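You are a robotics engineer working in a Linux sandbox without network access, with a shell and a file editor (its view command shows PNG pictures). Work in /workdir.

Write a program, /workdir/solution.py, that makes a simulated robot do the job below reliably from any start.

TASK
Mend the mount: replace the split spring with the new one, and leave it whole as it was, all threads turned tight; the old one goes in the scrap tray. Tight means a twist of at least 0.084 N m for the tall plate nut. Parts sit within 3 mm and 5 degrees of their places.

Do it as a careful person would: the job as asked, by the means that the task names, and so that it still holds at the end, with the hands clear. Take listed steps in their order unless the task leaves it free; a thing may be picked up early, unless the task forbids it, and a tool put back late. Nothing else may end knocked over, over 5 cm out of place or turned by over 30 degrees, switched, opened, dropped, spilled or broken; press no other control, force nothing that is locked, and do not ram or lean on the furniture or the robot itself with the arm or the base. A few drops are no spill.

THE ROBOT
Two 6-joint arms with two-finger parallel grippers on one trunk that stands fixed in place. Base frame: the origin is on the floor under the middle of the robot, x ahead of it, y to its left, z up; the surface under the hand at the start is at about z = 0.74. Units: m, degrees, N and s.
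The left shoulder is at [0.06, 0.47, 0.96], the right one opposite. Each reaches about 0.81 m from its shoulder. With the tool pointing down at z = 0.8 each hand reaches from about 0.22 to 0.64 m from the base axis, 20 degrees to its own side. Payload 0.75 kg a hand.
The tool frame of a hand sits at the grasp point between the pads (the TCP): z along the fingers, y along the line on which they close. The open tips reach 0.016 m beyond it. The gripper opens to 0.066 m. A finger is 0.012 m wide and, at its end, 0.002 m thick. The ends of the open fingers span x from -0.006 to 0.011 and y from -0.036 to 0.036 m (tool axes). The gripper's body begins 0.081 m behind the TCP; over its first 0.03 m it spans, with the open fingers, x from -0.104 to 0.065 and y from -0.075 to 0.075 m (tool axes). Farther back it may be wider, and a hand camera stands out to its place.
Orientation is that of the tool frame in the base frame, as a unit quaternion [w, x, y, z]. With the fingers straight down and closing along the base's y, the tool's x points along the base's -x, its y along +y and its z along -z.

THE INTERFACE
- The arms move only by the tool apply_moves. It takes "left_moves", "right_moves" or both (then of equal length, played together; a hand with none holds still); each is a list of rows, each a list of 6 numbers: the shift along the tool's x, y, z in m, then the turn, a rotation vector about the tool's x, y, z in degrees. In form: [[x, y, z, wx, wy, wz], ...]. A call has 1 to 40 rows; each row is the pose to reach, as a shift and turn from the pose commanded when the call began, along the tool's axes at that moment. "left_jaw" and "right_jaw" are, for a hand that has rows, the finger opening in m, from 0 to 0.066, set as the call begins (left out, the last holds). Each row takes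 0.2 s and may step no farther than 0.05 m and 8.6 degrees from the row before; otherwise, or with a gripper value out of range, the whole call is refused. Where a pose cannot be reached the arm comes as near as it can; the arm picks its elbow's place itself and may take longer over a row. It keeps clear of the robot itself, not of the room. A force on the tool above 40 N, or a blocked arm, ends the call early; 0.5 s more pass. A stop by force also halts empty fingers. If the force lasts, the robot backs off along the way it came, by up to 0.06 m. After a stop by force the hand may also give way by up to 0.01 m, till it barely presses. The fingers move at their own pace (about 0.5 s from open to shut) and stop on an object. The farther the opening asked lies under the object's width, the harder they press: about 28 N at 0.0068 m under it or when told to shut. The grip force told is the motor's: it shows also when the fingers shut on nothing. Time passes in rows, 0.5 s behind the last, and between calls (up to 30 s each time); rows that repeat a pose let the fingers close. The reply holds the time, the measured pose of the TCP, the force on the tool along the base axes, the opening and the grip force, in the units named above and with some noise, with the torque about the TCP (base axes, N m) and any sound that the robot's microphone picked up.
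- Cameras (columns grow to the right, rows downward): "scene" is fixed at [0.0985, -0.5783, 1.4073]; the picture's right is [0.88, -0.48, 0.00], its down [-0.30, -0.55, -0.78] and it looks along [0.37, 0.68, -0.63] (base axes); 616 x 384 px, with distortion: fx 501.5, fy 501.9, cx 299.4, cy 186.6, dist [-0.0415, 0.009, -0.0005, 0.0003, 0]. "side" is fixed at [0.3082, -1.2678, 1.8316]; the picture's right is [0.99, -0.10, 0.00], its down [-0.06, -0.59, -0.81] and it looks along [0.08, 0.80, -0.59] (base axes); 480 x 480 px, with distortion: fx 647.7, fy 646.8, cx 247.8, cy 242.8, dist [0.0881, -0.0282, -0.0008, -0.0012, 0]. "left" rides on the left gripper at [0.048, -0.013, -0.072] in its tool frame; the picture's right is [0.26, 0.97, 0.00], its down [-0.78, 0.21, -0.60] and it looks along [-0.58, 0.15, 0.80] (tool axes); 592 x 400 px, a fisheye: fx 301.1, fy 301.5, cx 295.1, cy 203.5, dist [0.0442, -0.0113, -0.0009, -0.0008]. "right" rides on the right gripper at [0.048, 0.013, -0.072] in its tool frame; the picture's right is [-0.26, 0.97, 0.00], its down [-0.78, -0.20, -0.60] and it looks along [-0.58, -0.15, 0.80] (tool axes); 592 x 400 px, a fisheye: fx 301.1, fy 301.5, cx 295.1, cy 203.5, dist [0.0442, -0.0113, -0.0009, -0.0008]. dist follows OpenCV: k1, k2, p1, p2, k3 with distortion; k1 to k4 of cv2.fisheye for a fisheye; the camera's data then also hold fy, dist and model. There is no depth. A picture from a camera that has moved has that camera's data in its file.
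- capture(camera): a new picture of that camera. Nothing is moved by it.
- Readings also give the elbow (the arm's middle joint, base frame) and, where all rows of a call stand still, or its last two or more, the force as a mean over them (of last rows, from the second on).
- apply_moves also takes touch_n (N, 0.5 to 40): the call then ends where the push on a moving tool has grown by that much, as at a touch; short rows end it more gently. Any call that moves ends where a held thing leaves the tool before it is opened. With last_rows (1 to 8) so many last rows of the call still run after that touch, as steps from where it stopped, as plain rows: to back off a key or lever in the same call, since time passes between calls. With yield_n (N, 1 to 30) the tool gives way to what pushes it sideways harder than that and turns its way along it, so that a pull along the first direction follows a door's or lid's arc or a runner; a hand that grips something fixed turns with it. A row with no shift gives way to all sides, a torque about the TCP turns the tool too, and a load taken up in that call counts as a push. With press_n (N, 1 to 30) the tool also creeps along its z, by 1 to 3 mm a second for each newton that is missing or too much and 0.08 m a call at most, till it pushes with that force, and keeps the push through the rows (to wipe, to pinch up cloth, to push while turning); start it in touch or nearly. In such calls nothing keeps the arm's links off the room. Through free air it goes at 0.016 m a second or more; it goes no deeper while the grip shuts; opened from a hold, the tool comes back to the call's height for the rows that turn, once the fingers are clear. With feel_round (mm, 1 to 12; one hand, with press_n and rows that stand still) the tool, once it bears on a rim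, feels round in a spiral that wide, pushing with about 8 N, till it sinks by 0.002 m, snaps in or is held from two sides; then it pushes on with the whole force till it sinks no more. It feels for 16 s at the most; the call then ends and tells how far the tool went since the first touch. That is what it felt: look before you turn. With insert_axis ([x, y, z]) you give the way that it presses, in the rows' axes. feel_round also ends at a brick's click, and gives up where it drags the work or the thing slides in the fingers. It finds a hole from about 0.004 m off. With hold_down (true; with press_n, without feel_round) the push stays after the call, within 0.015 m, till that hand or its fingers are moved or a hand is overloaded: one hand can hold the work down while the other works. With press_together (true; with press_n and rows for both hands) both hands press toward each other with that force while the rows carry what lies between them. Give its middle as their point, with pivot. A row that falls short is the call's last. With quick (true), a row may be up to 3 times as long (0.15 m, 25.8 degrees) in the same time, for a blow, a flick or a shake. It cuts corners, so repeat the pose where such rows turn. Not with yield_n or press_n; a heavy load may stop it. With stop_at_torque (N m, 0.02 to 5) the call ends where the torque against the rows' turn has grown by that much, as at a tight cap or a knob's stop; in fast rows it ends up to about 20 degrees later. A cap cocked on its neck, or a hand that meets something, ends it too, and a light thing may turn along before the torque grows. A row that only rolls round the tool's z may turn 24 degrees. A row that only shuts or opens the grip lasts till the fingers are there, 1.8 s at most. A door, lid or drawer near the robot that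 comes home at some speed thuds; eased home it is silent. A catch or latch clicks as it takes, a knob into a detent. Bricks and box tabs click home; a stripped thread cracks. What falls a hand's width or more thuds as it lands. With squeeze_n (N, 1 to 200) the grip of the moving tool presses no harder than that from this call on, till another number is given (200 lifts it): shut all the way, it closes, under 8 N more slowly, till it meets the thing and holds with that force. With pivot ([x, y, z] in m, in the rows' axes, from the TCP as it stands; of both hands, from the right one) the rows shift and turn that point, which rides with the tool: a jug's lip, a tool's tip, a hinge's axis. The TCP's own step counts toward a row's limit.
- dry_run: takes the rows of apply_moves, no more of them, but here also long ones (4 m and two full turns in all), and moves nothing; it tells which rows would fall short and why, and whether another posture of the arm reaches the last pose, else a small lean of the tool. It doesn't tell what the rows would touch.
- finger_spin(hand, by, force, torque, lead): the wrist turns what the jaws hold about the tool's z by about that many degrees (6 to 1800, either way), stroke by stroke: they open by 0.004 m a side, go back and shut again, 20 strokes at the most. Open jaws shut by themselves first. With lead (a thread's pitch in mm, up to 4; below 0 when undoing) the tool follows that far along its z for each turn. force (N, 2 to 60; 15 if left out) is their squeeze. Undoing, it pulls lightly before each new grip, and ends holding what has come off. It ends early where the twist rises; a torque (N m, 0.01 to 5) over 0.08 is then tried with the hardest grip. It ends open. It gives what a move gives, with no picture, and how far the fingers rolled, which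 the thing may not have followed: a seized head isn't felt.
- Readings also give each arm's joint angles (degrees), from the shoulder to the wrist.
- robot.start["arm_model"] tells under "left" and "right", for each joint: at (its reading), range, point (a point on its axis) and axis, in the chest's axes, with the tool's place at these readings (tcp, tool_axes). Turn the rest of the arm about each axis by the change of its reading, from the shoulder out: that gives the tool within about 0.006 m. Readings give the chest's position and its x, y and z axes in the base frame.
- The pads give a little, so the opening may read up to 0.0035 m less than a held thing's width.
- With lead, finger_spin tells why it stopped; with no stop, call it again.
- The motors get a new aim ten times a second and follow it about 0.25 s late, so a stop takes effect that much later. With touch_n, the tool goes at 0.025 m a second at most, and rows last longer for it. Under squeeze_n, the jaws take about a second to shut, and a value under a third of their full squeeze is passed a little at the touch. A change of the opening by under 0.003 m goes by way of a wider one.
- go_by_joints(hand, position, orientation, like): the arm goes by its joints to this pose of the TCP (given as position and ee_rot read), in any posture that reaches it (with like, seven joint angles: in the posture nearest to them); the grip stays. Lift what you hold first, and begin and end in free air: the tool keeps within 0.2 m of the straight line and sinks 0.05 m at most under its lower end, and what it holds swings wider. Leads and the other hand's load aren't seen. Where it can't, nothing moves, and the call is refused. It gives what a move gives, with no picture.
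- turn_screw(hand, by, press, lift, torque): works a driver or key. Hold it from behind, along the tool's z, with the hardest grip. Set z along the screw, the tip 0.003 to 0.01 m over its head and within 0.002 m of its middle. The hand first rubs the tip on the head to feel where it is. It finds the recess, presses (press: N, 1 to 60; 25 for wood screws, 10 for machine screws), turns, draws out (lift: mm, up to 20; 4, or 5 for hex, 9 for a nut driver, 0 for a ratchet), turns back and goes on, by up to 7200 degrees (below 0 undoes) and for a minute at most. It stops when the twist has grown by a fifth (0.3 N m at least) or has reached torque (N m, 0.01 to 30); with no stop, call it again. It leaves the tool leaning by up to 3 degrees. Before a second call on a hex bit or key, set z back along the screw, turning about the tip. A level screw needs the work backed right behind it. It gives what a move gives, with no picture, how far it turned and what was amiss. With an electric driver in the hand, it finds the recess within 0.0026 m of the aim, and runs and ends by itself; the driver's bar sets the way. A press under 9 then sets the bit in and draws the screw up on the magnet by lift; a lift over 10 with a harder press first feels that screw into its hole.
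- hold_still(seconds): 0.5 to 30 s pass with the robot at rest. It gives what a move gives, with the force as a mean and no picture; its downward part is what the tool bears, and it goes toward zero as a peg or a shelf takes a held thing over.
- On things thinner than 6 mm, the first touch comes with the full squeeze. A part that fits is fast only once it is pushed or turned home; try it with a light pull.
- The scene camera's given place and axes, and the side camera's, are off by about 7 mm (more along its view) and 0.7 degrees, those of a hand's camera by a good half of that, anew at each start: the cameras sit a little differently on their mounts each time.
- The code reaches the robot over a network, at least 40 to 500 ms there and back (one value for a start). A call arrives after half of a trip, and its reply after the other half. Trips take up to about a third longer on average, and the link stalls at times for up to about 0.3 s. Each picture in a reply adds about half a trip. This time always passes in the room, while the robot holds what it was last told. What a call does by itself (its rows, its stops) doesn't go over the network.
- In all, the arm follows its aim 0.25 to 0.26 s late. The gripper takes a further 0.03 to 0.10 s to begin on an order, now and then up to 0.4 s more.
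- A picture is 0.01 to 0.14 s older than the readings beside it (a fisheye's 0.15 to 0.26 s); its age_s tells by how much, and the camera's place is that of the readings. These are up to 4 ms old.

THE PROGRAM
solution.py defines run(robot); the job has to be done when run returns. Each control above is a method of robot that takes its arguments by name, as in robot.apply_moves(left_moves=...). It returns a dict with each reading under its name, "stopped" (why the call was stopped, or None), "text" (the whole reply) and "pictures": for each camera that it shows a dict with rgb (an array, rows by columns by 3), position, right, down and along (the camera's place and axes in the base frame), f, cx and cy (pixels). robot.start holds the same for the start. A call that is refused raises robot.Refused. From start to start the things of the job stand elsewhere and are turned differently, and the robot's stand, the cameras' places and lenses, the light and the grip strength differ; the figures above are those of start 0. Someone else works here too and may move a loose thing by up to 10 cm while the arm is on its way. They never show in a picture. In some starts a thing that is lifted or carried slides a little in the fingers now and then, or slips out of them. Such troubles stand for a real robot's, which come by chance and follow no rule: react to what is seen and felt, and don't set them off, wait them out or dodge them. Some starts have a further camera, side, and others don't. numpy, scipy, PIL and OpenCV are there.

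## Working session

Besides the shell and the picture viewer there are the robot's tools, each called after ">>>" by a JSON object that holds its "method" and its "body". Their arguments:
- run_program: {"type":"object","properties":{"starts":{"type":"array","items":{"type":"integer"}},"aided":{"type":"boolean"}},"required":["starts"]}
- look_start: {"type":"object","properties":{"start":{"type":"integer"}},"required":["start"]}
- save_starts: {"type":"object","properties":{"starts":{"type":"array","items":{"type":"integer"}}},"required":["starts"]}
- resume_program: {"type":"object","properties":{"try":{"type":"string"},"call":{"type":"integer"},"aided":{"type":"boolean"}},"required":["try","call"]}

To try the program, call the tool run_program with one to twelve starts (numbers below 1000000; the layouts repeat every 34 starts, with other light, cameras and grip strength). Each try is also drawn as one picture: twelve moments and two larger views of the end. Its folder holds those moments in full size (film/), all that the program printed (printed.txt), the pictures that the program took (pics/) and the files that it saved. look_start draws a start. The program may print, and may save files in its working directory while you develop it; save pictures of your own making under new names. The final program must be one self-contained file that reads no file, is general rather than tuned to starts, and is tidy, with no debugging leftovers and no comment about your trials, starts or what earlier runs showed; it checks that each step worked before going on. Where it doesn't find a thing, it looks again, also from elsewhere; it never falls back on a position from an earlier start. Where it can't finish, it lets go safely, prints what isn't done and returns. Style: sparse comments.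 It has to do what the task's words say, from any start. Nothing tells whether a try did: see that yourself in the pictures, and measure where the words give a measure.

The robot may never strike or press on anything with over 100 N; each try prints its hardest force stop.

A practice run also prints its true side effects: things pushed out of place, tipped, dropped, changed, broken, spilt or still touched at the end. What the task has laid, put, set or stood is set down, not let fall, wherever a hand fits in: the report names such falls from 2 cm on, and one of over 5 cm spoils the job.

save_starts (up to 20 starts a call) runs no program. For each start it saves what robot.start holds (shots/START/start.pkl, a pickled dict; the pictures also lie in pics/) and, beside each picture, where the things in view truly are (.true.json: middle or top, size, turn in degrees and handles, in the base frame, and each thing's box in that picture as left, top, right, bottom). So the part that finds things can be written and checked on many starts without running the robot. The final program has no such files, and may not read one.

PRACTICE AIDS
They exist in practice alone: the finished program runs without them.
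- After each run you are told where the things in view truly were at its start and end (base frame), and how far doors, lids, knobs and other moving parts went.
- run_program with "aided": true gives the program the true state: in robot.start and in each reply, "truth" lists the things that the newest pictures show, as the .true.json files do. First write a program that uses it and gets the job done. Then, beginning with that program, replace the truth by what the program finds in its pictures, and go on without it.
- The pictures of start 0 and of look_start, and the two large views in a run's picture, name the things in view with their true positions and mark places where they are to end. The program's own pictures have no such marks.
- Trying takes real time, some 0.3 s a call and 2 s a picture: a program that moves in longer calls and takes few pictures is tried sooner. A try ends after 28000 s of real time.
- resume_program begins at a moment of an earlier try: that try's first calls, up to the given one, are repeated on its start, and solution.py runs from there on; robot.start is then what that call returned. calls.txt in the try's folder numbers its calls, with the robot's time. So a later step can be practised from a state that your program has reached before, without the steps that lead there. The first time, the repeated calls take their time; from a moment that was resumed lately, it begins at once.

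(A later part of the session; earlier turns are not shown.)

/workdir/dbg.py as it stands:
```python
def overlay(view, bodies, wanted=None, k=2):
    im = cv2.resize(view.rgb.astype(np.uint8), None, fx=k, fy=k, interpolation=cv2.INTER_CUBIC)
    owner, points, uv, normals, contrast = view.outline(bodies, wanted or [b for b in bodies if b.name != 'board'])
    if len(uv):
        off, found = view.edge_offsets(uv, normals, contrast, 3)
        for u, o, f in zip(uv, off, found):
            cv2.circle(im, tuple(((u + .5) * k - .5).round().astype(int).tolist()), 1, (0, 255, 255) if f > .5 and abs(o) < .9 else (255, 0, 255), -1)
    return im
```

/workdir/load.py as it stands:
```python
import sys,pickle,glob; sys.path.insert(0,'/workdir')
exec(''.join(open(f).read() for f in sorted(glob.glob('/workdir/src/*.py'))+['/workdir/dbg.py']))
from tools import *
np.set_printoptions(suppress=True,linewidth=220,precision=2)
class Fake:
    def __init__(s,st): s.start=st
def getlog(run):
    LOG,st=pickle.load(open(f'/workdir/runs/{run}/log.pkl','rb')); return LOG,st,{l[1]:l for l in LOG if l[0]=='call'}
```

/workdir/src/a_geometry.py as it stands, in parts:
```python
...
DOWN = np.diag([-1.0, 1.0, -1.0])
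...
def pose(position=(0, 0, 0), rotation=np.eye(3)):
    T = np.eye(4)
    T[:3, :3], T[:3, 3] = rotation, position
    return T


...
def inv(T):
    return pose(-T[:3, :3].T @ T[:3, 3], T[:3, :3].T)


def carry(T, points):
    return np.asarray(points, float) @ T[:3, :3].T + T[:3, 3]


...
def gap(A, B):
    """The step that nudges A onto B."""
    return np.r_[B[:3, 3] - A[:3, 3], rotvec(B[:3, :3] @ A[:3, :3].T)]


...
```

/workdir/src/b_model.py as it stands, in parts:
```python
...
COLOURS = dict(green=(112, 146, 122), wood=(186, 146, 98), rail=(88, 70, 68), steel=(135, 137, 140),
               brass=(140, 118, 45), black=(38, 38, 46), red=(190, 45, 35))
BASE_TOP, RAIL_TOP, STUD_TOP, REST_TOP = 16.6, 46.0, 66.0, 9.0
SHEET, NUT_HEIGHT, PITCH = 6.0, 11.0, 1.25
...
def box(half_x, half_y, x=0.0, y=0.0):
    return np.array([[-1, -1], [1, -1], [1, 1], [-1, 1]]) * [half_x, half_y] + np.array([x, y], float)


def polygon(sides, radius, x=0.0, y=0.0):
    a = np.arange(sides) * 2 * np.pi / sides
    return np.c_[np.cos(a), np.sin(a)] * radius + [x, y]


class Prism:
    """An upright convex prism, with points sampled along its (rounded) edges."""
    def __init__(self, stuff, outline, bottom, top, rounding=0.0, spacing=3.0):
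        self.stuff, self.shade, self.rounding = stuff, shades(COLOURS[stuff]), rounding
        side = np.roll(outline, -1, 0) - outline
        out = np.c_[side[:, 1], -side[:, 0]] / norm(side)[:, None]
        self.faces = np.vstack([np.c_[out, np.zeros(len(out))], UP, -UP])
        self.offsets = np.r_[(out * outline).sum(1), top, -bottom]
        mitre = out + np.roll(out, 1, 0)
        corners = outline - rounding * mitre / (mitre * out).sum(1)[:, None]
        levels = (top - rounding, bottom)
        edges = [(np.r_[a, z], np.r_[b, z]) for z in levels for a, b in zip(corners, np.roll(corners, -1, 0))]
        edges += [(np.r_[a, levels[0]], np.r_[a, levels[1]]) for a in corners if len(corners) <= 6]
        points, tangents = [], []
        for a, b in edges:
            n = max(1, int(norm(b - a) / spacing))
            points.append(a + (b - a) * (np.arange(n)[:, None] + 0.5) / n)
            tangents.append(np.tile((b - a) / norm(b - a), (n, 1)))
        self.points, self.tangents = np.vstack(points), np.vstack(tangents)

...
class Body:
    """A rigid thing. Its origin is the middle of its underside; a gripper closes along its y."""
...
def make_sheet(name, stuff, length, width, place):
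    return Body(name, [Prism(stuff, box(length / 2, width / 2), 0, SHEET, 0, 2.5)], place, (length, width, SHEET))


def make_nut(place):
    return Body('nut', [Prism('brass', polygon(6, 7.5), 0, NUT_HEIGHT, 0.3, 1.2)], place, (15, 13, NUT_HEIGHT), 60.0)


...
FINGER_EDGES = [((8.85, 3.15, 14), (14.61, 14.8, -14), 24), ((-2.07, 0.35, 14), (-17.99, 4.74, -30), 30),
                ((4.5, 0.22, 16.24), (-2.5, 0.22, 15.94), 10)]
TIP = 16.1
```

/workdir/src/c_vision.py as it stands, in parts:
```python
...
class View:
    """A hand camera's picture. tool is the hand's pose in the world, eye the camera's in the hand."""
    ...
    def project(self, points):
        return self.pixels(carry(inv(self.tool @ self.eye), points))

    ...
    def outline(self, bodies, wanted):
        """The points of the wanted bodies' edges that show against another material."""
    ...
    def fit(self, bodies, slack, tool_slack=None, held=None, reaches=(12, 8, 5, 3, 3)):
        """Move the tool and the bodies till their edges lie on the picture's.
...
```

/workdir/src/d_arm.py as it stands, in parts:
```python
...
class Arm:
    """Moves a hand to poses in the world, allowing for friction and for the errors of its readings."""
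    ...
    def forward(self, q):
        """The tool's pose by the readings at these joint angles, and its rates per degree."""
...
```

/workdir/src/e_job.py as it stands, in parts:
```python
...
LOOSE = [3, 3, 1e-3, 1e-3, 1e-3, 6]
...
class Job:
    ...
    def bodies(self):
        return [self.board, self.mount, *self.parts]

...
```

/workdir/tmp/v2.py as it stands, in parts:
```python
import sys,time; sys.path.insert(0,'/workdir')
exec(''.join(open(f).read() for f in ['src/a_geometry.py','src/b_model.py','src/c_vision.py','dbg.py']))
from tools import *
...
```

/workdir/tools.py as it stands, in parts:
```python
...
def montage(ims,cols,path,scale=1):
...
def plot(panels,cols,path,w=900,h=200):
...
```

View /workdir/tmp/a.png

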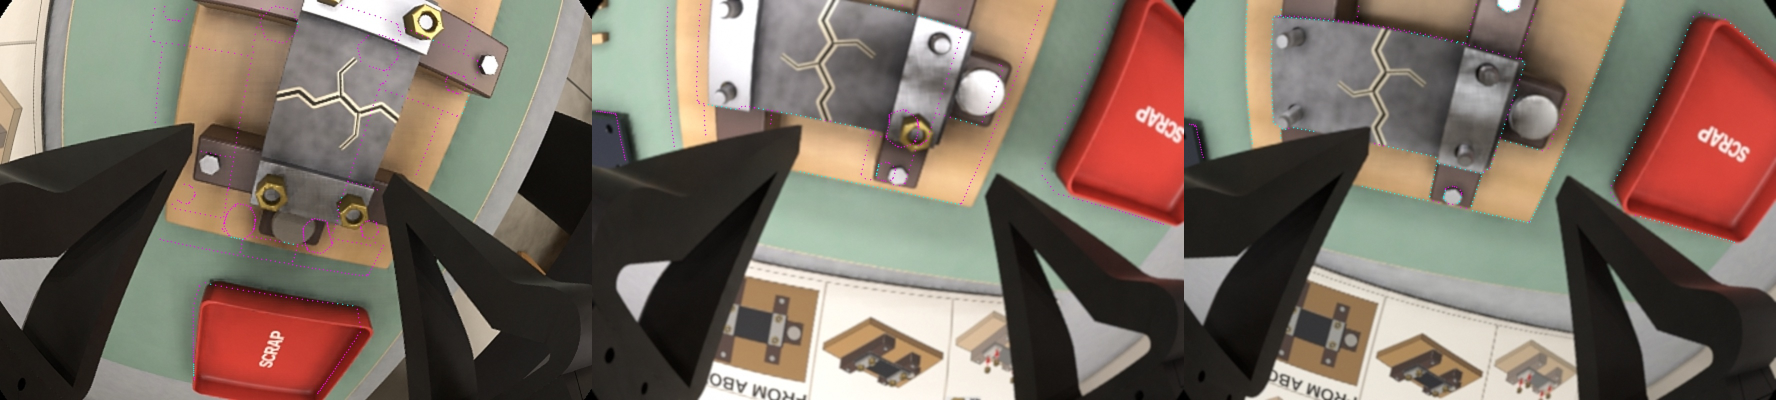

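```bash
cd /workdir && awk '/> unscrew/{c++} c==2' runs/011_start2/trace.txt | cut -c1-190; awk '/> carry_to/{c++} c==1' runs/011_start2/trace.txt | cut -c1-210 | head -50
```

```text
 > unscrew (nut[ 20. -46.  58.]) t=121
  > round_nut (nut[ 20. -46.  58.], 135) t=121
   #54 move l t[-133.8  -57.6  103.2] y179.6 q6 -69 lag 0.3 o23.1/0 Fz-5 T0.00
   #55 move l t[ 16.7 -43.8 100.5] y179.9 q6 -54 lag 0.5 o66.0/0 Fz-0 T0.05
   #56 LOOK corr [ 2.2 -0.8 -0.2  0.6 -0.5  0.7] mo210/255 ne0/41 tr54/61 sp109/109 pl25/25 pl33/42 nu50/53 nu43/55 nu49/53 
   > reach_for (left, nut[ 20. -46.  58.], [ 0.  0. 20.]) t=126
    #57 move l t[ 22.4 -49.6  98. ] y-0.5 q6 127 lag 0.3 o66.0/0 Fz-0 T-0.02
    #58 LOOK corr [-0.5  0.1 -0.4  0.3  0.2  0.1] mo252/310 ne77/101 tr19/19 sp81/93 pl12/12 pl7/9 nu34/38 nu49/53 nu51/52 
    #59 move l t[ 18.2 -45.7  88.9] y0.2 q6 126 lag 0.0 o23.6/0 Fz-1 T-0.03
    #60 LOOK corr [-0.3  0.1  0.1  0.1  0.   0.1] mo200/249 ne62/86 tr18/18 sp62/79 pl12/12 pl12/15 nu28/30 nu46/53 nu41/48 nu51/52 
    #61 move l t[ 21.1 -45.3  75.6] y0.1 q6 126 lag 0.2 o23.6/0 Fz3 T0.04
    #62 trim l t[ 18.8 -44.9  71.5] y0.2 q6 127 lag -0.0 o23.6/0 Fz-0 T-0.01
    #63 trim l t[ 21.8 -48.4  77.2] y0.2 q6 127 lag -0.0 o23.6/0 Fz0 T0.01
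    #64 trim l t[ 21.7 -48.2  77.3] y0.2 q6 127 lag -0.0 o23.6/0 Fz2 T-0.01
    #65 trim l t[ 18.6 -44.4  73. ] y0.1 q6 127 lag -0.1 o23.6/0 Fz0 T0.01
    #66 trim l t[ 20.1 -46.5  73.4] y0.2 q6 126 lag -0.4 o23.6/0 Fz2 T0.00
    #67 move l t[ 18.4 -44.   59. ] y0.3 q6 126 lag -0.2 o23.6/0 Fz2 T-0.01
    #68 trim l t[ 20.4 -47.6  63.4] y0.4 q6 126 lag 0.1 o23.6/0 Fz-0 T-0.01
    #69 trim l t[ 20.1 -48.2  62.9] y0.4 q6 126 lag 0.1 o23.6/0 Fz3 T0.03
    #70 trim l t[ 19.5 -45.7  62.1] y0.3 q6 126 lag 0.1 o23.6/0 Fz0 T0.02
   < reach_for True
  < round_nut left
  #71 jaws l t[ 19.1 -45.5  61.6] y0.2 q6 126 lag 0.1 o11.8/33 Fz-1 T0.01
  #72 roll l t[ 19.4 -45.4  62.2] y-68.4 q6 -165 lag -0.5 o11.8/33 Fz9 T-0.02
  #73 roll l t[ 20.3 -46.2  60.9] y172.4 q6 -46 lag 0.3 o22.9/0 Fz2 T-0.07
  #74 jaws l t[ 20.4 -45.8  60.8] y172.4 q6 -46 lag 0.3 o12.2/33 Fz2 T-0.01
  #75 roll l t[ 19.3 -45.   61. ] y-68.3 q6 -166 lag -0.5 o12.1/33 Fz3 T-0.03
  #76 roll l t[ 20.7 -44.9  59.7] y-7.3 q6 134 lag 0.5 o23.1/0 Fz1 T-0.01
  #77 trim l t[ 20.4 -44.6  59.9] y-7.6 q6 134 lag 0.3 o23.1/0 Fz-1 T0.02
  #78 trim l t[ 21.  -46.2  65.6] y-7.1 q6 133 lag 0.1 o23.1/0 Fz1 T0.00
  #79 trim l t[ 20.6 -45.8  65.6] y-7.1 q6 133 lag 0.1 o23.1/0 Fz-0 T-0.03
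  #80 trim l t[ 20.  -46.   64.9] y-7.3 q6 133 lag 0.5 o23.1/0 Fz2 T-0.01
  #81 jaws l t[ 19.8 -45.6  64.4] y-7.6 q6 134 lag 0.3 o12.3/33 Fz1 T0.00
  #82 roll l t[ 19.8 -45.7  64.8] y-68.2 q6 -166 lag -0.4 o12.2/33 Fz8 T0.00
  #83 roll l t[ 19.  -45.4  59.8] y-7.2 q6 133 lag 0.6 o22.9/0 Fz0 T-0.01
  #84 trim l t[ 18.1 -44.5  59.8] y-7.7 q6 134 lag 0.2 o22.9/0 Fz-2 T0.00
  #85 trim l t[ 19.7 -45.9  65.5] y-7.3 q6 133 lag -0.3 o22.9/0 Fz-1 T0.03
  #86 jaws l t[ 20.6 -45.7  67.1] y-7.4 q6 133 lag -0.2 o12.1/33 Fz-0 T0.03
  #87 roll l t[ 20.1 -46.5  67.8] y-67.6 q6 -166 lag -0.4 o12.1/32 Fz4 T-0.01
  #88 roll l t[ 20.1 -45.8  66. ] y-6.4 q6 132 lag 0.8 o23.0/0 Fz-1 T-0.01
  #89 jaws l t[ 20.5 -45.8  66.9] y-6.9 q6 133 lag 0.4 o12.3/33 Fz-1 T0.05
  #90 roll l t[ 20.1 -46.3  67.4] y-67.5 q6 -167 lag -0.3 o12.2/33 Fz6 T-0.01
  #91 roll l t[ 21.1 -46.8  70.2] y-6.8 q6 133 lag 0.5 o22.9/0 Fz2 T-0.04
  #92 trim l t[ 21.4 -47.2  69.9] y-7.0 q6 133 lag 0.2 o22.9/0 Fz2 T-0.01
  #93 trim l t[ 17.4 -43.3  64.1] y-6.7 q6 133 lag -0.0 o22.9/0 Fz0 T0.02
  #94 trim l t[ 20.5 -43.5  65.3] y-6.7 q6 133 lag 0.0 o22.9/0 Fz1 T-0.03
  #95 trim l t[ 21.3 -45.   66.8] y-6.8 q6 133 lag -0.1 o22.9/0 Fz0 T-0.03
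  #96 jaws l t[ 21.2 -45.7  66.7] y-6.8 q6 133 lag -0.1 o11.9/33 Fz6 T0.01
  #97 roll l t[ 20.4 -46.9  66.6] y-67.2 q6 -167 lag -0.4 o11.8/33 Fz3 T-0.06
  #98 roll l t[ 20.7 -46.5  65.5] y-6.5 q6 132 lag 0.3 o22.8/0 Fz2 T-0.03
  #99 trim l t[ 20.  -45.8  66.8] y-6.7 q6 132 lag 0.1 o22.8/0 Fz0 T-0.01
  #100 jaws l t[ 20.5 -45.4  66.5] y-6.6 q6 132 lag 0.1 o12.6/33 Fz6 T0.01
  #101 roll l t[ 19.9 -45.9  67. ] y-66.8 q6 -168 lag 0.0 o11.7/33 Fz1 T-0.02
  #102 roll l t[ 19.5 -45.3  66.6] y-6.3 q6 132 lag 0.5 o22.8/0 Fz1 T0.02
  #103 jaws l t[ 19.6 -45.3  66.5] y-6.9 q6 133 lag -0.1 o12.0/33 Fz4 T0.01
  #104 roll l t[ 19.5 -45.1  66.8] y-67.2 q6 -167 lag -0.4 o12.2/33 Fz3 T-0.02
  > comes_away (left) t=226
   #105 move l H[ 19.2 -45.4  73.8] y112.9 q6 -167 lag 0.1 o12.2/33 Fz-5 T-0.02
  < comes_away True
 < unscrew left
 #106 move l H[ 19.  -44.9 101.5] y112.9 q6 -167 lag 0.1 o12.2/33 Fz-5 T0.01
 > parking (nut[ 20. -46.  66.]) t=229
 < parking [-135.  -20.    0.]
 > set_down (left, [-135.  -20.    0.]) t=229
  #107 move l H[-132.6  -22.2  102.4] y0.4 q6 -68 lag 0.3 o12.2/33 Fz-3 T0.00
  #108 LOOK corr [-0.4 -1.1 -0.7 -0.2 -0.3 -0.3] mo95/100 tr34/36 sp19/20 nu15/54 nu14/15 grip [-1.5  0.1  1.3  0.  -0.6 -0. ] H[-131.4  -23.3  100.5   -0.6   -0.9    0.1]
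  #109 move l H[-136.2  -18.8   15.3] y-0.3 q6 -68 lag 0.1 o12.2/33 Fz2 T-0.01
  #110 LOOK corr [ 0.5  1.5 -0.1 -0.3  0.6  0. ] mo5/8 tr18/20 sp9/9 nu41/53 nu14/15 grip [ 0.3  0.1 -0.2 -0.   0.3  0. ] H[-136.5  -18.7   15.4    0.1    0.4   -0.4]
  #111 move l H[-134.5  -19.8   -1.3] y0.6 q6 -69 lag 0.2 o12.2/33 Fz7 T0.00
  #112 move l H[-133.9  -21.2   -1.6] y-0.1 q6 -68 lag 0.4 o12.2/33 Fz16 T0.04
  #113 jaws l H[-134.   -23.5   -2.5] y-0.5 q6 -68 lag 0.2 o23.5/2 Fz15 T0.07
  #114 move l t[-135.6  -22.5   24.8] y179.8 q6 -68 lag 0.4 o22.9/0 Fz-6 T-0.04
  #115 LOOK corr [-0.5  1.4  0.9 -0.7  0.4 -0.4] mo23/52 tr18/20 sp9/26 pl1/1 nu42/54 nu50/53 
 > carry_to (plate[ -0. -45.  52.], [-135. -120.    0.]) t=478
  > pick (plate[ -0. -45.  52.], [-135. -120.    0.]) t=478
   > plan (plate[ -0. -45.  52.], [-135. -120.    0.]) t=478
   < plan (1.9, left, [-3.  0. 17.])
   > reach_for (left, plate[ -0. -45.  52.], [-3.  0. 17.]) t=478
    #230 move l t[-135.9   21.2  102.9] y-180.0 q6 -66 lag 0.6 o23.0/0 Fz-5 T0.00
    #231 move l t[ -5.1 -45.5  97.6] y-0.7 q6 125 lag 0.4 o66.0/0 Fz-1 T0.02
    #232 LOOK corr [ 1.7 -0.6 -1.1  0.2  0.1  0.3] mo176/205 ne69/90 tr20/21 sp52/77 pl12/13 pl23/39 nu44/50 nu47/49 nu53/60 
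   < reach_for False
   > plan (plate[ -0. -45.  52.], [-135. -120.    0.]) t=489
   < plan (1.9, left, [-3.  0. 17.])
   > reach_for (left, plate[ -0. -45.  52.], [-3.  0. 17.]) t=489
    #233 move l t[ -1.2 -46.  101.5] y-0.6 q6 125 lag 0.3 o66.0/0 Fz-1 T0.03
    #234 LOOK corr [-0.7  0.3  0.8 -0.2 -0.3  0.2] mo174/207 ne82/106 tr21/21 sp81/107 pl22/22 pl17/25 nu46/50 nu49/52 nu54/62 
    #235 move l t[ -4.5 -45.2  78.6] y0.0 q6 125 lag -0.0 o33.7/0 Fz3 T-0.02
    #236 LOOK corr [ 0.1 -0.  -0.6  0.1 -0.1  0. ] mo149/180 ne47/69 tr7/7 sp56/72 pl15/15 pl26/44 nu42/44 nu44/47 
    #237 move l t[ -2.6 -44.4  62.8] y0.3 q6 125 lag 0.4 o33.7/0 Fz2 T-0.02
    #238 trim l t[ -3.2 -45.   61.6] y0.3 q6 125 lag 0.5 o33.7/0 Fz2 T0.00
    #239 trim l t[ -3.6 -46.5  63.4] y0.3 q6 125 lag 0.5 o33.7/0 Fz0 T0.00
    #240 move l t[ -2.6 -46.6  55.1] y-0.1 q6 125 lag -0.1 o33.7/0 Fz2 T-0.04
    #241 trim l t[ -2.9 -45.5  51.7] y0.1 q6 125 lag -0.1 o34.1/0 Fz2 T0.04
   < reach_for True
   > close_on (left, plate[ -0. -46.  52.]) t=500
    #242 jaws l t[ -2.9 -45.3  51.7] y0.1 q6 125 lag -0.1 o23.0/33 Fz2 T-0.01
   < close_on True
  < pick left
  > lift (left) t=502
   #243 move l H[ -0.6 -45.3  57.6] y-179.9 q6 125 lag 0.1 o23.0/33 Fz-6 T0.00
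   #244 move l H[ -1.3 -44.1  72.7] y-179.9 q6 125 lag 0.4 o23.0/34 Fz-6 T0.03
   #245 move l H[ -0.1 -44.5  81.4] y180.0 q6 125 lag 0.2 o23.0/33 Fz-6 T-0.04
   #246 move l H[ -0.4 -44.  102.4] y180.0 q6 125 lag 0.2 o23.0/33 Fz-6 T-0.01
  > set_down (left, [-135. -120.    0.]) t=508
   #247 move l H[-135.9 -122.1  103.2] y-90.4 q6 19 lag -0.1 o23.0/34 Fz-1 T-0.01
   #248 LOOK corr [-0.   0.  -0.4 -1.  -0.1 -0. ] mo108/125 ne23/68 sp57/71 pl26/48 grip [-0.  -0.   2.8 -0.1  1.5 -0.4] H[-136.  -122.4   99.9    0.3   -0.   -90. ]
   #249 move l H[-134.4 -120.8   15.9] y-90.1 q6 20 lag 0.2 o23.0/33 Fz3 T-0.05
   #250 LOOK corr [ 0.9 -1.2 -2.2 -0.1  0.2 -0.3] mo68/69 pl42/47 grip [-2.   0.1  2.1  0.2  0.1  0.3] H[-133.5 -124.    11.7   -0.3    0.1  -90.6]
   #251 move l H[-134.9 -119.8   -3.3] y-89.8 q6 19 lag -0.1 o23.0/33 Fz2 T0.02
   #252 move l H[-134.2 -120.9   -4.6] y-89.8 q6 19 lag 0.3 o23.0/33 Fz5 T0.00
   #253 move l H[-134.  -121.2   -4.7] y-89.9 q6 19 lag 0.7 o23.0/33 Fz13 T0.01
   #254 jaws l H[-135.8 -120.8   -6.9] y-90.4 q6 19 lag 0.1 o34.3/1 Fz10 T-0.10
   #255 move l t[-135.3 -119.2   23.5] y89.7 q6 19 lag 0.0 o34.2/0 Fz-6 T0.01
   #256 LOOK corr [-2.4  2.3  5.  -0.3  0.5 -0.2] mo73/94 pl66/67 nu5/11 
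 > parking (plate[-0. 46. 52.]) t=523
 < parking [-135.  120.    0.]
```

```bash
cd /workdir && cat > t1.py <<'E'
exec(open('load.py').read())
LOG,st,calls=getlog('011_start2')
arm=Arm(Fake(st),'left'); rows=[]
for l in LOG:
    if l[0]=='send' and l[2]=='left' and not l[9]:
        _,n,side,c0,q0,t0,cs,q1,t1,r,k,h=l
        rep=calls[n][4]; T,J=arm.forward(q1)
        W=np.r_[rep['left_force'],rep['left_ft_torque']]
        Jr=np.vstack([np.degrees(J[:3])/1e3,J[3:]])
        tau=-Jr.T@W
        if rep['left_gripper_force']<5: rows.append(np.r_[n,cs[-1]-q1,tau,q1-q0,cs[-1]-c0])
R=np.array(rows)
pan=[('.j%d tau vs c-q'%j,[(R[:,1+j],R[:,7+j])]) for j in range(6)]
plot(pan,3,'tmp/a.png',500,350)
for j in range(6):
    p=np.polyfit(R[:,1+j],R[:,7+j],1); print(j,p,np.std(R[:,7+j]-np.polyval(p,R[:,1+j])))
for r in R[(R[:,0]>=61)&(R[:,0]<=95)]: print(int(r[0]),'dc',r[19:24],'dq',r[13:18],'c-q',r[1:6],'tau',r[7:12])
E
python t1.py
```

```text
0 [0.24 0.02] 0.26500791401204404
1 [1.4  1.08] 1.4698801674550677
2 [1.92 0.36] 1.8237718554103945
3 [0.18 0.  ] 0.10937926800504698
4 [ 0.25 -0.61] 1.3497929678685756
5 [ 0.01 -0.01] 0.02985252373081735
61 dc [-0.06  2.87  0.47 -0.49 -1.67] dq [-0.05  1.26  0.18 -0.58 -1.41] c-q [-0.21 -0.38 -0.35  0.08 -0.03] tau [-0.25  1.36  0.45 -0.17 -0.36]
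62 dc [0.   0.06 0.   0.62 0.  ] dq [-0.08  0.3   0.22  0.63  0.  ] c-q [-0.13 -0.62 -0.57  0.07 -0.04] tau [-0.31 -1.89 -4.07 -0.   -3.09]
63 dc [ 0.    0.   -1.08  0.    0.  ] dq [-0.04 -0.03 -1.04  0.05  0.1 ] c-q [-0.09 -0.59 -0.6   0.02 -0.14] tau [-0.08 -1.49 -3.7   0.05 -2.96]
64 dc [0.   0.22 0.   0.   0.7 ] dq [-0.    0.02 -0.06 -0.    0.11] c-q [-0.09 -0.39 -0.54  0.02  0.46] tau [ 0.06  0.55 -0.4   0.04 -0.64]
65 dc [0.   0.23 0.   0.   0.63] dq [ 0.01  0.04  0.75 -0.01  0.37] c-q [-0.1  -0.21 -1.29  0.03  0.72] tau [-0.4  -0.01 -0.75 -0.17 -0.66]
66 dc [ 0.    0.    0.    0.   -0.94] dq [ 0.01  0.08 -0.23  0.02 -0.48] c-q [-0.1  -0.28 -1.06  0.02  0.26] tau [-0.07  0.56 -0.03  0.04 -0.44]
67 dc [ 0.42  0.28  2.38 -0.59 -2.17] dq [ 0.17  0.15  2.52 -0.48 -2.49] c-q [ 0.15 -0.15 -1.2  -0.1   0.58] tau [-0.09  1.49  1.68 -0.08  0.81]
68 dc [ 0.    0.   -1.17  0.    0.  ] dq [ 0.12  0.05 -0.98 -0.13  0.16] c-q [ 0.04 -0.21 -1.4   0.03  0.42] tau [ 0.15 -2.1  -4.26 -0.01 -3.13]
69 dc [ 0.    0.14  0.   -0.23  0.3 ] dq [ 0.06  0.09 -0.07  0.   -0.05] c-q [-0.03 -0.16 -1.33 -0.2   0.77] tau [ 0.1   1.87  1.79 -0.06  0.73]
70 dc [ 0.    0.09  0.   -0.41  0.41] dq [ 0.    0.09 -0.02 -0.32  0.57] c-q [-0.03 -0.16 -1.31 -0.29  0.61] tau [-0.54 -1.24 -3.19 -0.24 -2.48]
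73 dc [0. 0. 0. 0. 0.] dq [-0.    0.24 -0.23 -0.01 -0.13] c-q [-0.12 -0.8  -0.3  -0.01 -0.06] tau [-0.75  0.81  0.18 -0.15 -0.37]
76 dc [0. 0. 0. 0. 0.] dq [-0.05  0.11  0.04 -0.21 -0.34] c-q [-0.02 -0.91 -0.33  0.08 -0.11] tau [0.06 0.73 0.84 0.04 0.36]
77 dc [ 0.1   0.   -0.62  0.    0.75] dq [-0.   -0.01 -0.03  0.03  0.16] c-q [ 0.07 -0.9  -0.92  0.05  0.48] tau [ 0.31 -1.93 -2.86  0.17 -1.82]
78 dc [ 0.09  0.   -0.59  0.    0.58] dq [ 0.05 -0.01 -1.09 -0.01  0.95] c-q [ 0.11 -0.89 -0.42  0.06  0.12] tau [ 0.23 -1.31 -3.49  0.16 -2.84]
79 dc [0.04 0.27 0.   0.   0.11] dq [ 0.    0.01 -0.01  0.01  0.18] c-q [ 0.15 -0.62 -0.41  0.05  0.05] tau [ 0.06 -0.15 -0.19  0.05 -0.01]
80 dc [0.   0.26 0.   0.   0.  ] dq [ 0.07  0.07  0.   -0.01 -0.  ] c-q [ 0.08 -0.43 -0.41  0.07  0.06] tau [ 0.26  0.9  -0.02  0.14 -0.49]
83 dc [0. 0. 0. 0. 0.] dq [ 0.    0.4   0.2   0.08 -0.33] c-q [ 0.07 -0.85 -0.6  -0.01  0.29] tau [-0.24 -0.13 -0.51 -0.13 -0.46]
84 dc [ 0.    0.   -0.81 -0.19  0.83] dq [ 0.02 -0.02  0.05  0.01  0.27] c-q [ 0.05 -0.83 -1.46 -0.2   0.85] tau [ 0.09 -2.2  -2.51  0.06 -1.3 ]
85 dc [ 0.    0.   -0.81 -0.25  0.5 ] dq [-0.01  0.01 -1.13 -0.09  0.87] c-q [ 0.06 -0.83 -1.15 -0.36  0.47] tau [-0.02 -1.68 -2.9  -0.11 -2.06]
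88 dc [0. 0. 0. 0. 0.] dq [ 0.02 -0.01  0.38 -0.21 -0.29] c-q [-0.08 -1.01 -0.71  0.12  0.07] tau [-0.2  -0.71 -0.69 -0.08 -0.37]
91 dc [0. 0. 0. 0. 0.] dq [ 0.01 -0.04 -0.47 -0.16  0.35] c-q [-0.07 -0.72 -0.45  0.12 -0.06] tau [-0.48  1.29  1.03 -0.13  0.28]
92 dc [0.   0.42 0.   0.   0.18] dq [-0.01  0.02  0.02  0.01 -0.19] c-q [-0.06 -0.32 -0.47  0.11  0.31] tau [ 0.05  0.43 -0.92  0.04 -1.13]
93 dc [0.   0.39 0.   0.   0.75] dq [0.03 0.57 0.05 0.11 1.05] c-q [-0.09 -0.5  -0.53 -0.    0.  ] tau [-0.53 -1.8  -3.72 -0.27 -2.91]
94 dc [ 0.    0.21 -0.81 -0.47  0.  ] dq [-0.03  0.2  -0.63 -0.52  0.09] c-q [-0.06 -0.49 -0.71  0.04 -0.09] tau [ 0.46 -0.56 -1.86  0.2  -1.74]
95 dc [ 0.14  0.   -0.21  0.    0.  ] dq [ 0.03  0.11 -0.5  -0.03  0.11] c-q [ 0.04 -0.6  -0.42  0.07 -0.2 ] tau [ 0.07 -1.78 -3.84  0.1  -3.11]
```

View /workdir/tmp/a.png

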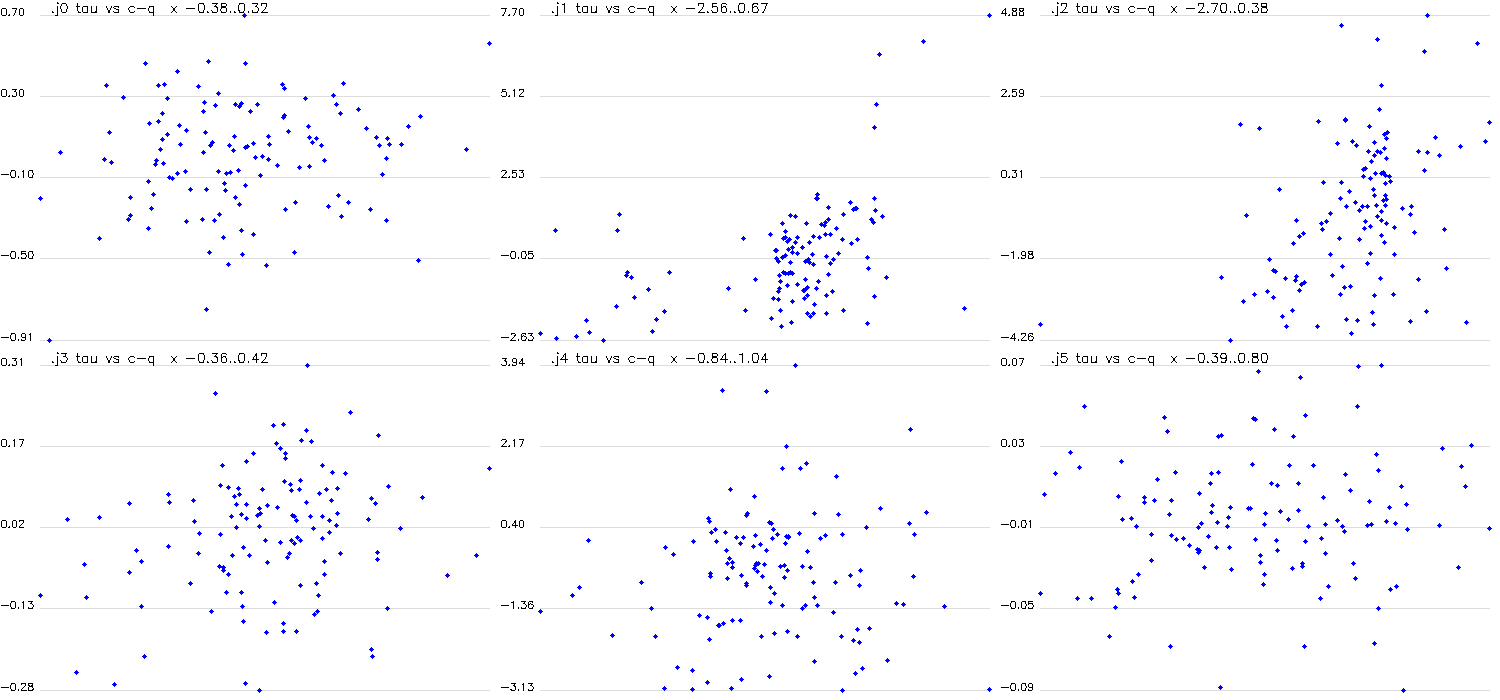

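```bash
cd /workdir && nproc && python - <<'E'
from tools import *
ims=[cv2.imread(f'/workdir/runs/011_start2/look_{k:04d}.jpg')[...,::-1] for k in (108,110,248,250)]
montage(ims,2,'/workdir/tmp/a.png',0.75)
E
```

```text
2
```

View /workdir/tmp/a.png

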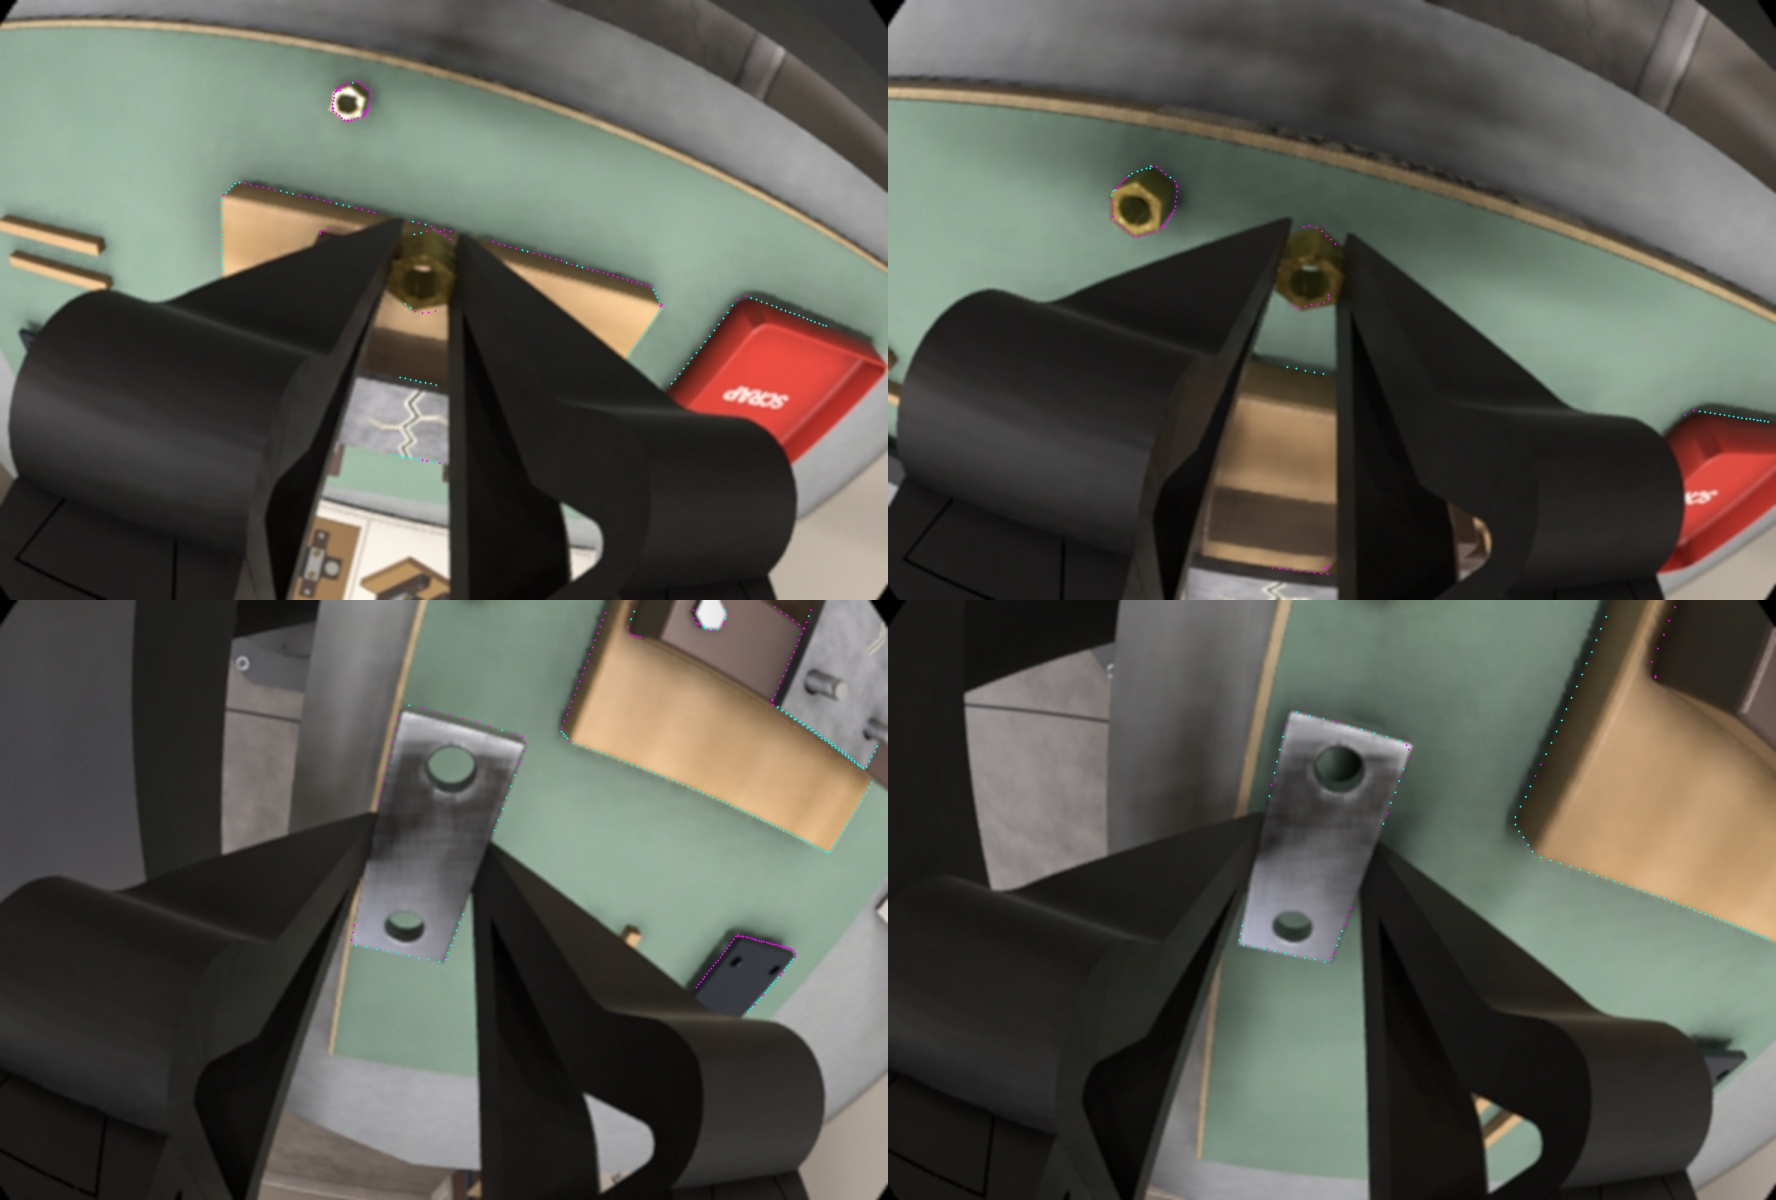

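```bash
cd /workdir && cat >> load.py <<'E'
def getview(LOG,calls,n):
    l=[l for l in LOG if l[0]=='look' and l[1]==n][0]
    _,n,side,T,tool,eye,opening,poses,grip,held=l
    return View(calls[n][4]['pictures'][side],tool,eye,opening),poses,grip,held,T
def getjob(st,poses,held=None):
    job=Job(Fake(st))
    for b,(name,p) in zip(job.bodies,poses): b.pose=p
    return job,(job.bodies[held] if held else None)
E
cat > t1.py <<'E'
exec(open('load.py').read())
np.set_printoptions(precision=2)
LOG,st,calls=getlog('011_start2')
view,poses,grip,held,T=getview(LOG,calls,250); job,b=getjob(st,poses,held)
print('eye',view.eye[:3,3],'grip',grip[:3,3], 'open',view.opening)
im=view.rgb.astype(np.uint8)[60:260,200:400]
big=cv2.resize(im,None,fx=5,fy=5,interpolation=cv2.INTER_CUBIC)
def draw(big,P,c):
    for u in view.project(P): cv2.circle(big,tuple((((u-[200,60])+.5)*5-.5).round().astype(int).tolist()),1,c,-1)
outs=[]
for g in (grip, pose((3,0,TIP+.5),grip[:3,:3])):
    o=big.copy(); P=view.tool@g
    for x in (-20,20):
        for z in (0,6): draw(o,carry(P,np.c_[polygon(40,5,x,0),np.full(40,z)]),(0,255,255) if z else (255,255,0))
    draw(o,carry(P,b.prisms[0].points),(255,0,255))
    for s in (-1,1):
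        for a,c,n in FINGER_EDGES: draw(o,carry(view.tool,(np.linspace(a,c,n)+[0,view.opening/2,0])*[1,s,1]),(255,0,0))
    outs.append(o)
montage(outs,2,'tmp/a.png',0.9)
E
python t1.py
```

```text
eye [ 49.98  -9.31 -69.83] grip [ 0.93  0.05 20.76] open 23.0
```

View /workdir/tmp/a.png

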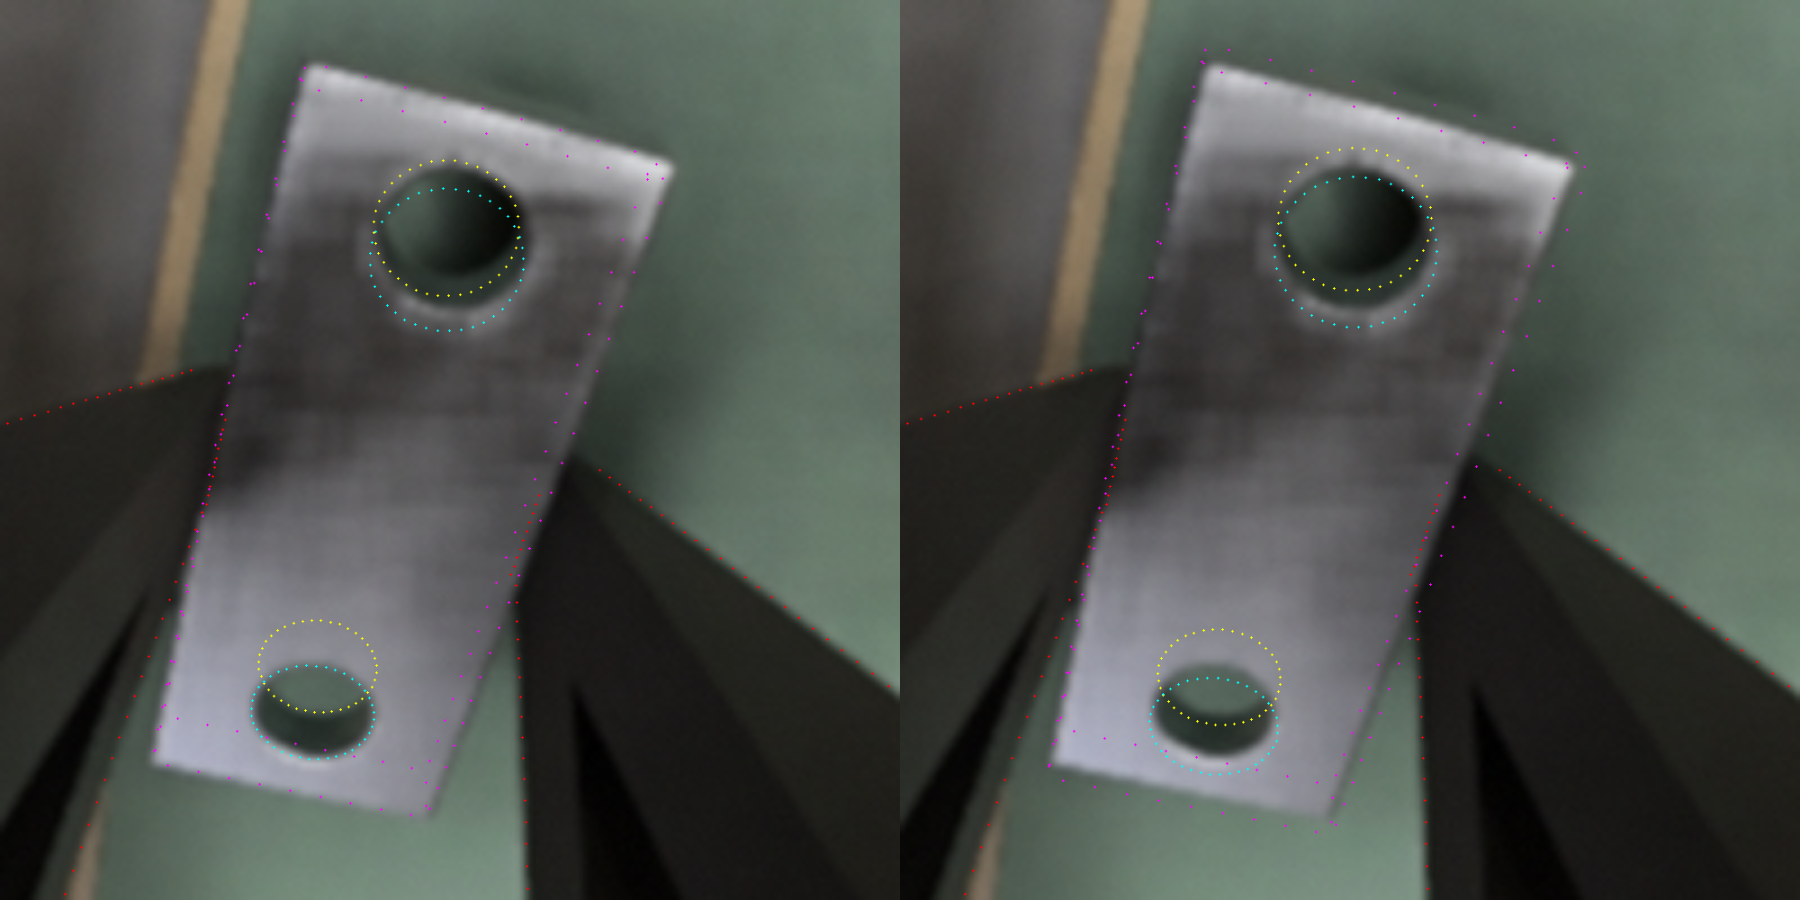

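```bash
cd /workdir && python - <<'E'
p='src/b_model.py'; s=open(p).read()
s=s.replace('''    return Body(name, [Prism(stuff, box(length / 2, width / 2), 0, SHEET, 0, 2.5)], place, (length, width, SHEET))
''','''    # The sides of bright steel mirror what is around them, so only its top has an outline.
    bottom = SHEET - 0.1 if stuff == 'steel' else 0
    return Body(name, [Prism(stuff, box(length / 2, width / 2), bottom, SHEET, 0, 2.5)], place, (length, width, SHEET))
''')
s=s.replace("        levels = (top - rounding, bottom)\n","        levels = (top - rounding, bottom) if top - bottom > 1 else (top,)\n")
s=s.replace("for a in corners if len(corners) <= 6]","for a in corners if len(corners) <= 6 and len(levels) > 1]")
s=s.replace("(np.r_[a, levels[0]], np.r_[a, levels[1]])","(np.r_[a, levels[0]], np.r_[a, levels[-1]])")
s=s.replace('''    return Body('nut', [Prism('brass', polygon(6, 7.5), 0, NUT_HEIGHT, 0.3, 1.2)], place, (15, 13, NUT_HEIGHT), 60.0)''','''    prisms = [Prism('brass', polygon(6, 7.5), 0, NUT_HEIGHT, 0.3, 1.2),
              Prism('bore', polygon(20, 4.2), NUT_HEIGHT, NUT_HEIGHT + 0.05)]
    return Body('nut', prisms, place, (15, 13, NUT_HEIGHT), 60.0)''')
s=s.replace("red=(190, 45, 35))","red=(190, 45, 35), bore=(58, 50, 16))")
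open(p,'w').write(s)
E
grep -n LOOK runs/011_start14/trace.txt | tail -7 | cut -c1-200
cat > t1.py <<'E'
exec(open('load.py').read())
exec(open('src/e_job.py').read())
import time
np.set_printoptions(precision=1)
ims=[]
for run,ns in (('011_start2',(108,110,248,250,236,60)),):
  LOG,st,calls=getlog(run)
  for n in ns:
    view,poses,grip,held,T=getview(LOG,calls,n); job,b=getjob(st,poses,held)
    for p in job.parts:
        if p.pose[2,3]<30: job.parts[p]=LOOSE
    if b: job.parts[b]=[3,1,3,1,3,1]
    for k in range(3): sc=view.fit(job.bodies,{job.mount:None,**job.parts},[5,5,5,1.5,1.5,1.5],b)
    print(n,gap(T,view.tool),[(x.name[:2],s) for x,s in sc.items() if s[1]],gap(pose(rotation=DOWN),inv(view.tool)@b.pose) if b else '')
    ims.append(overlay(view,job.bodies,k=3)[200:800,600:1200])
montage(ims,3,'tmp/a.png')
for run,ns in (('011_start0',(5,7,9)),('011_start14',(176,178,180))):
  LOG,st,calls=getlog(run)
  for n in ns:
   for reaches,sl in (((28,20,14,8,5,3,3),[12,12,8,2,2,3]),((40,28,20,14,8,5,3,3),[12,12,8,2,2,3])):
    view,poses,grip,held,T=getview(LOG,calls,n); job,b=getjob(st,poses,held); view.tool=T; t=time.time()
    sc=view.fit(job.bodies,{job.mount:None},sl,b,reaches)
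    print(run,n,gap(T,view.tool),sc[job.mount],'%.1f'%(time.time()-t))
E
python t1.py
```

```text
154:    #126 LOOK corr [ 0.4 -0.7 -0.1 -0.2 -0.2  0.2] mo159/224 tr34/39 sp84/86 pl32/43 pl12/12 nu37/53 nu34/50 nu5/26 
199:  #163 LOOK corr [0.4 4.3 0.4 0.9 0.1 1.3] mo120/156 tr28/37 nu49/53 nu21/53 nu8/10 grip [0. 0. 0. 0. 0. 0.] H[-134.    62.8  102.3   -0.    -0.1    1.4]
201:  #165 LOOK corr [ 1.1  1.5  0.1  0.  -0.8  0.4] tr14/29 nu44/44 nu51/52 nu9/10 grip [0. 0. 0. 0. 0. 0.] H[-136.    59.7   14.     0.5    0.2    0.1]
209:  #173 LOOK corr [ 0.8  1.4 -2.   0.4 -0.5  0.2] mo48/69 nu36/36 nu52/52 nu35/41 
214:   #176 LOOK corr [-4.1 -1.9  1.2 -0.7 -0.  -1.4] mo52/198 ne0/22 tr27/61 sp32/62 pl8/31 pl17/26 nu1/53 
216:   #178 LOOK corr [ 0.9 -1.7  0.9 -0.5  0.1 -1.2] mo52/204 ne2/29 tr28/63 sp43/76 pl7/30 pl17/27 nu0/55 
218:   #180 LOOK corr [-1.9 -3.7  1.  -0.5  0.2 -1.4] mo54/203 ne0/30 tr28/62 sp29/59 pl7/31 pl8/17 nu0/55 
108 [-0.1 -0.4 -0.2 -0.4 -0.1 -0.5] [('mo', (96, 102)), ('tr', (33, 35)), ('sp', (11, 19)), ('nu', (36, 74)), ('nu', (26, 30))] [-1.3  0.4 20.1 -0.3  1.1 -0.3]
110 [-1.2  1.2  1.5 -0.9  0.5 -0.6] [('mo', (8, 12)), ('tr', (16, 19)), ('sp', (2, 9)), ('nu', (62, 74)), ('nu', (25, 30))] [-0.4  0.3 18.9 -0.3  2.3  0.1]
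248 [-0.1 -0.7 -1.  -0.6 -0.2 -0. ] [('mo', (108, 125)), ('ne', (23, 69)), ('sp', (40, 44)), ('pl', (26, 44))] [ 2.8  0.  18.9 -0.5  1.3 -0.4]
250 [ 1.5 -1.4 -2.7 -0.3  0.5 -0.4] [('mo', (66, 67)), ('pl', (40, 44))] [ 1.9  0.  20.7  0.7 -0.8  0.2]
236 [ 0.4 -0.  -0.6  0.1  0.1  0. ] [('mo', (150, 182)), ('ne', (47, 68)), ('tr', (7, 7)), ('sp', (40, 82)), ('pl', (11, 11)), ('pl', (24, 32)), ('nu', (62, 65)), ('nu', (63, 68))] 
60 [-0.3  0.1  0.1  0.1  0.   0.1] [('mo', (199, 249)), ('ne', (62, 86)), ('tr', (16, 18)), ('sp', (59, 75)), ('pl', (10, 10)), ('pl', (12, 15)), ('nu', (47, 62)), ('nu', (63, 73)), ('nu', (61, 69)), ('nu', (69, 72))] 
011_start0 5 [20.5 14.1 11.4 -1.9  1.4  2.2] (126, 267) 0.3
011_start0 5 [19.3 16.9 -1.6  0.2 -0.7  1. ] (191, 248) 0.4
011_start0 7 [19.3 13.9 11.8 -1.7  1.3  2.1] (128, 271) 0.3
011_start0 7 [18.5 16.8 -1.   0.3 -0.7  0.8] (187, 244) 0.4
011_start0 9 [ 4.6 13.6 10.8 -1.3  1.6  2.6] (71, 266) 0.3
011_start0 9 [18.5 16.9 -1.1  0.3 -0.8  0.8] (190, 247) 0.4
011_start14 176 [-4.2 -7.5 -0.1 -1.5 -0.4 -1.9] (171, 197) 0.3
011_start14 176 [-4.2 -7.5 -0.1 -1.5 -0.4 -1.9] (169, 197) 0.3
011_start14 178 [ 0.6 -7.1 -0.2 -1.4 -0.3 -1.8] (162, 190) 0.3
011_start14 178 [ 0.6 -7.1 -0.2 -1.4 -0.3 -1.8] (163, 190) 0.3
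011_start14 180 [-2.3 -8.9 -0.2 -1.5 -0.3 -1.9] (173, 197) 0.3
011_start14 180 [-2.3 -8.9 -0.2 -1.5 -0.3 -1.9] (173, 197) 0.3
```

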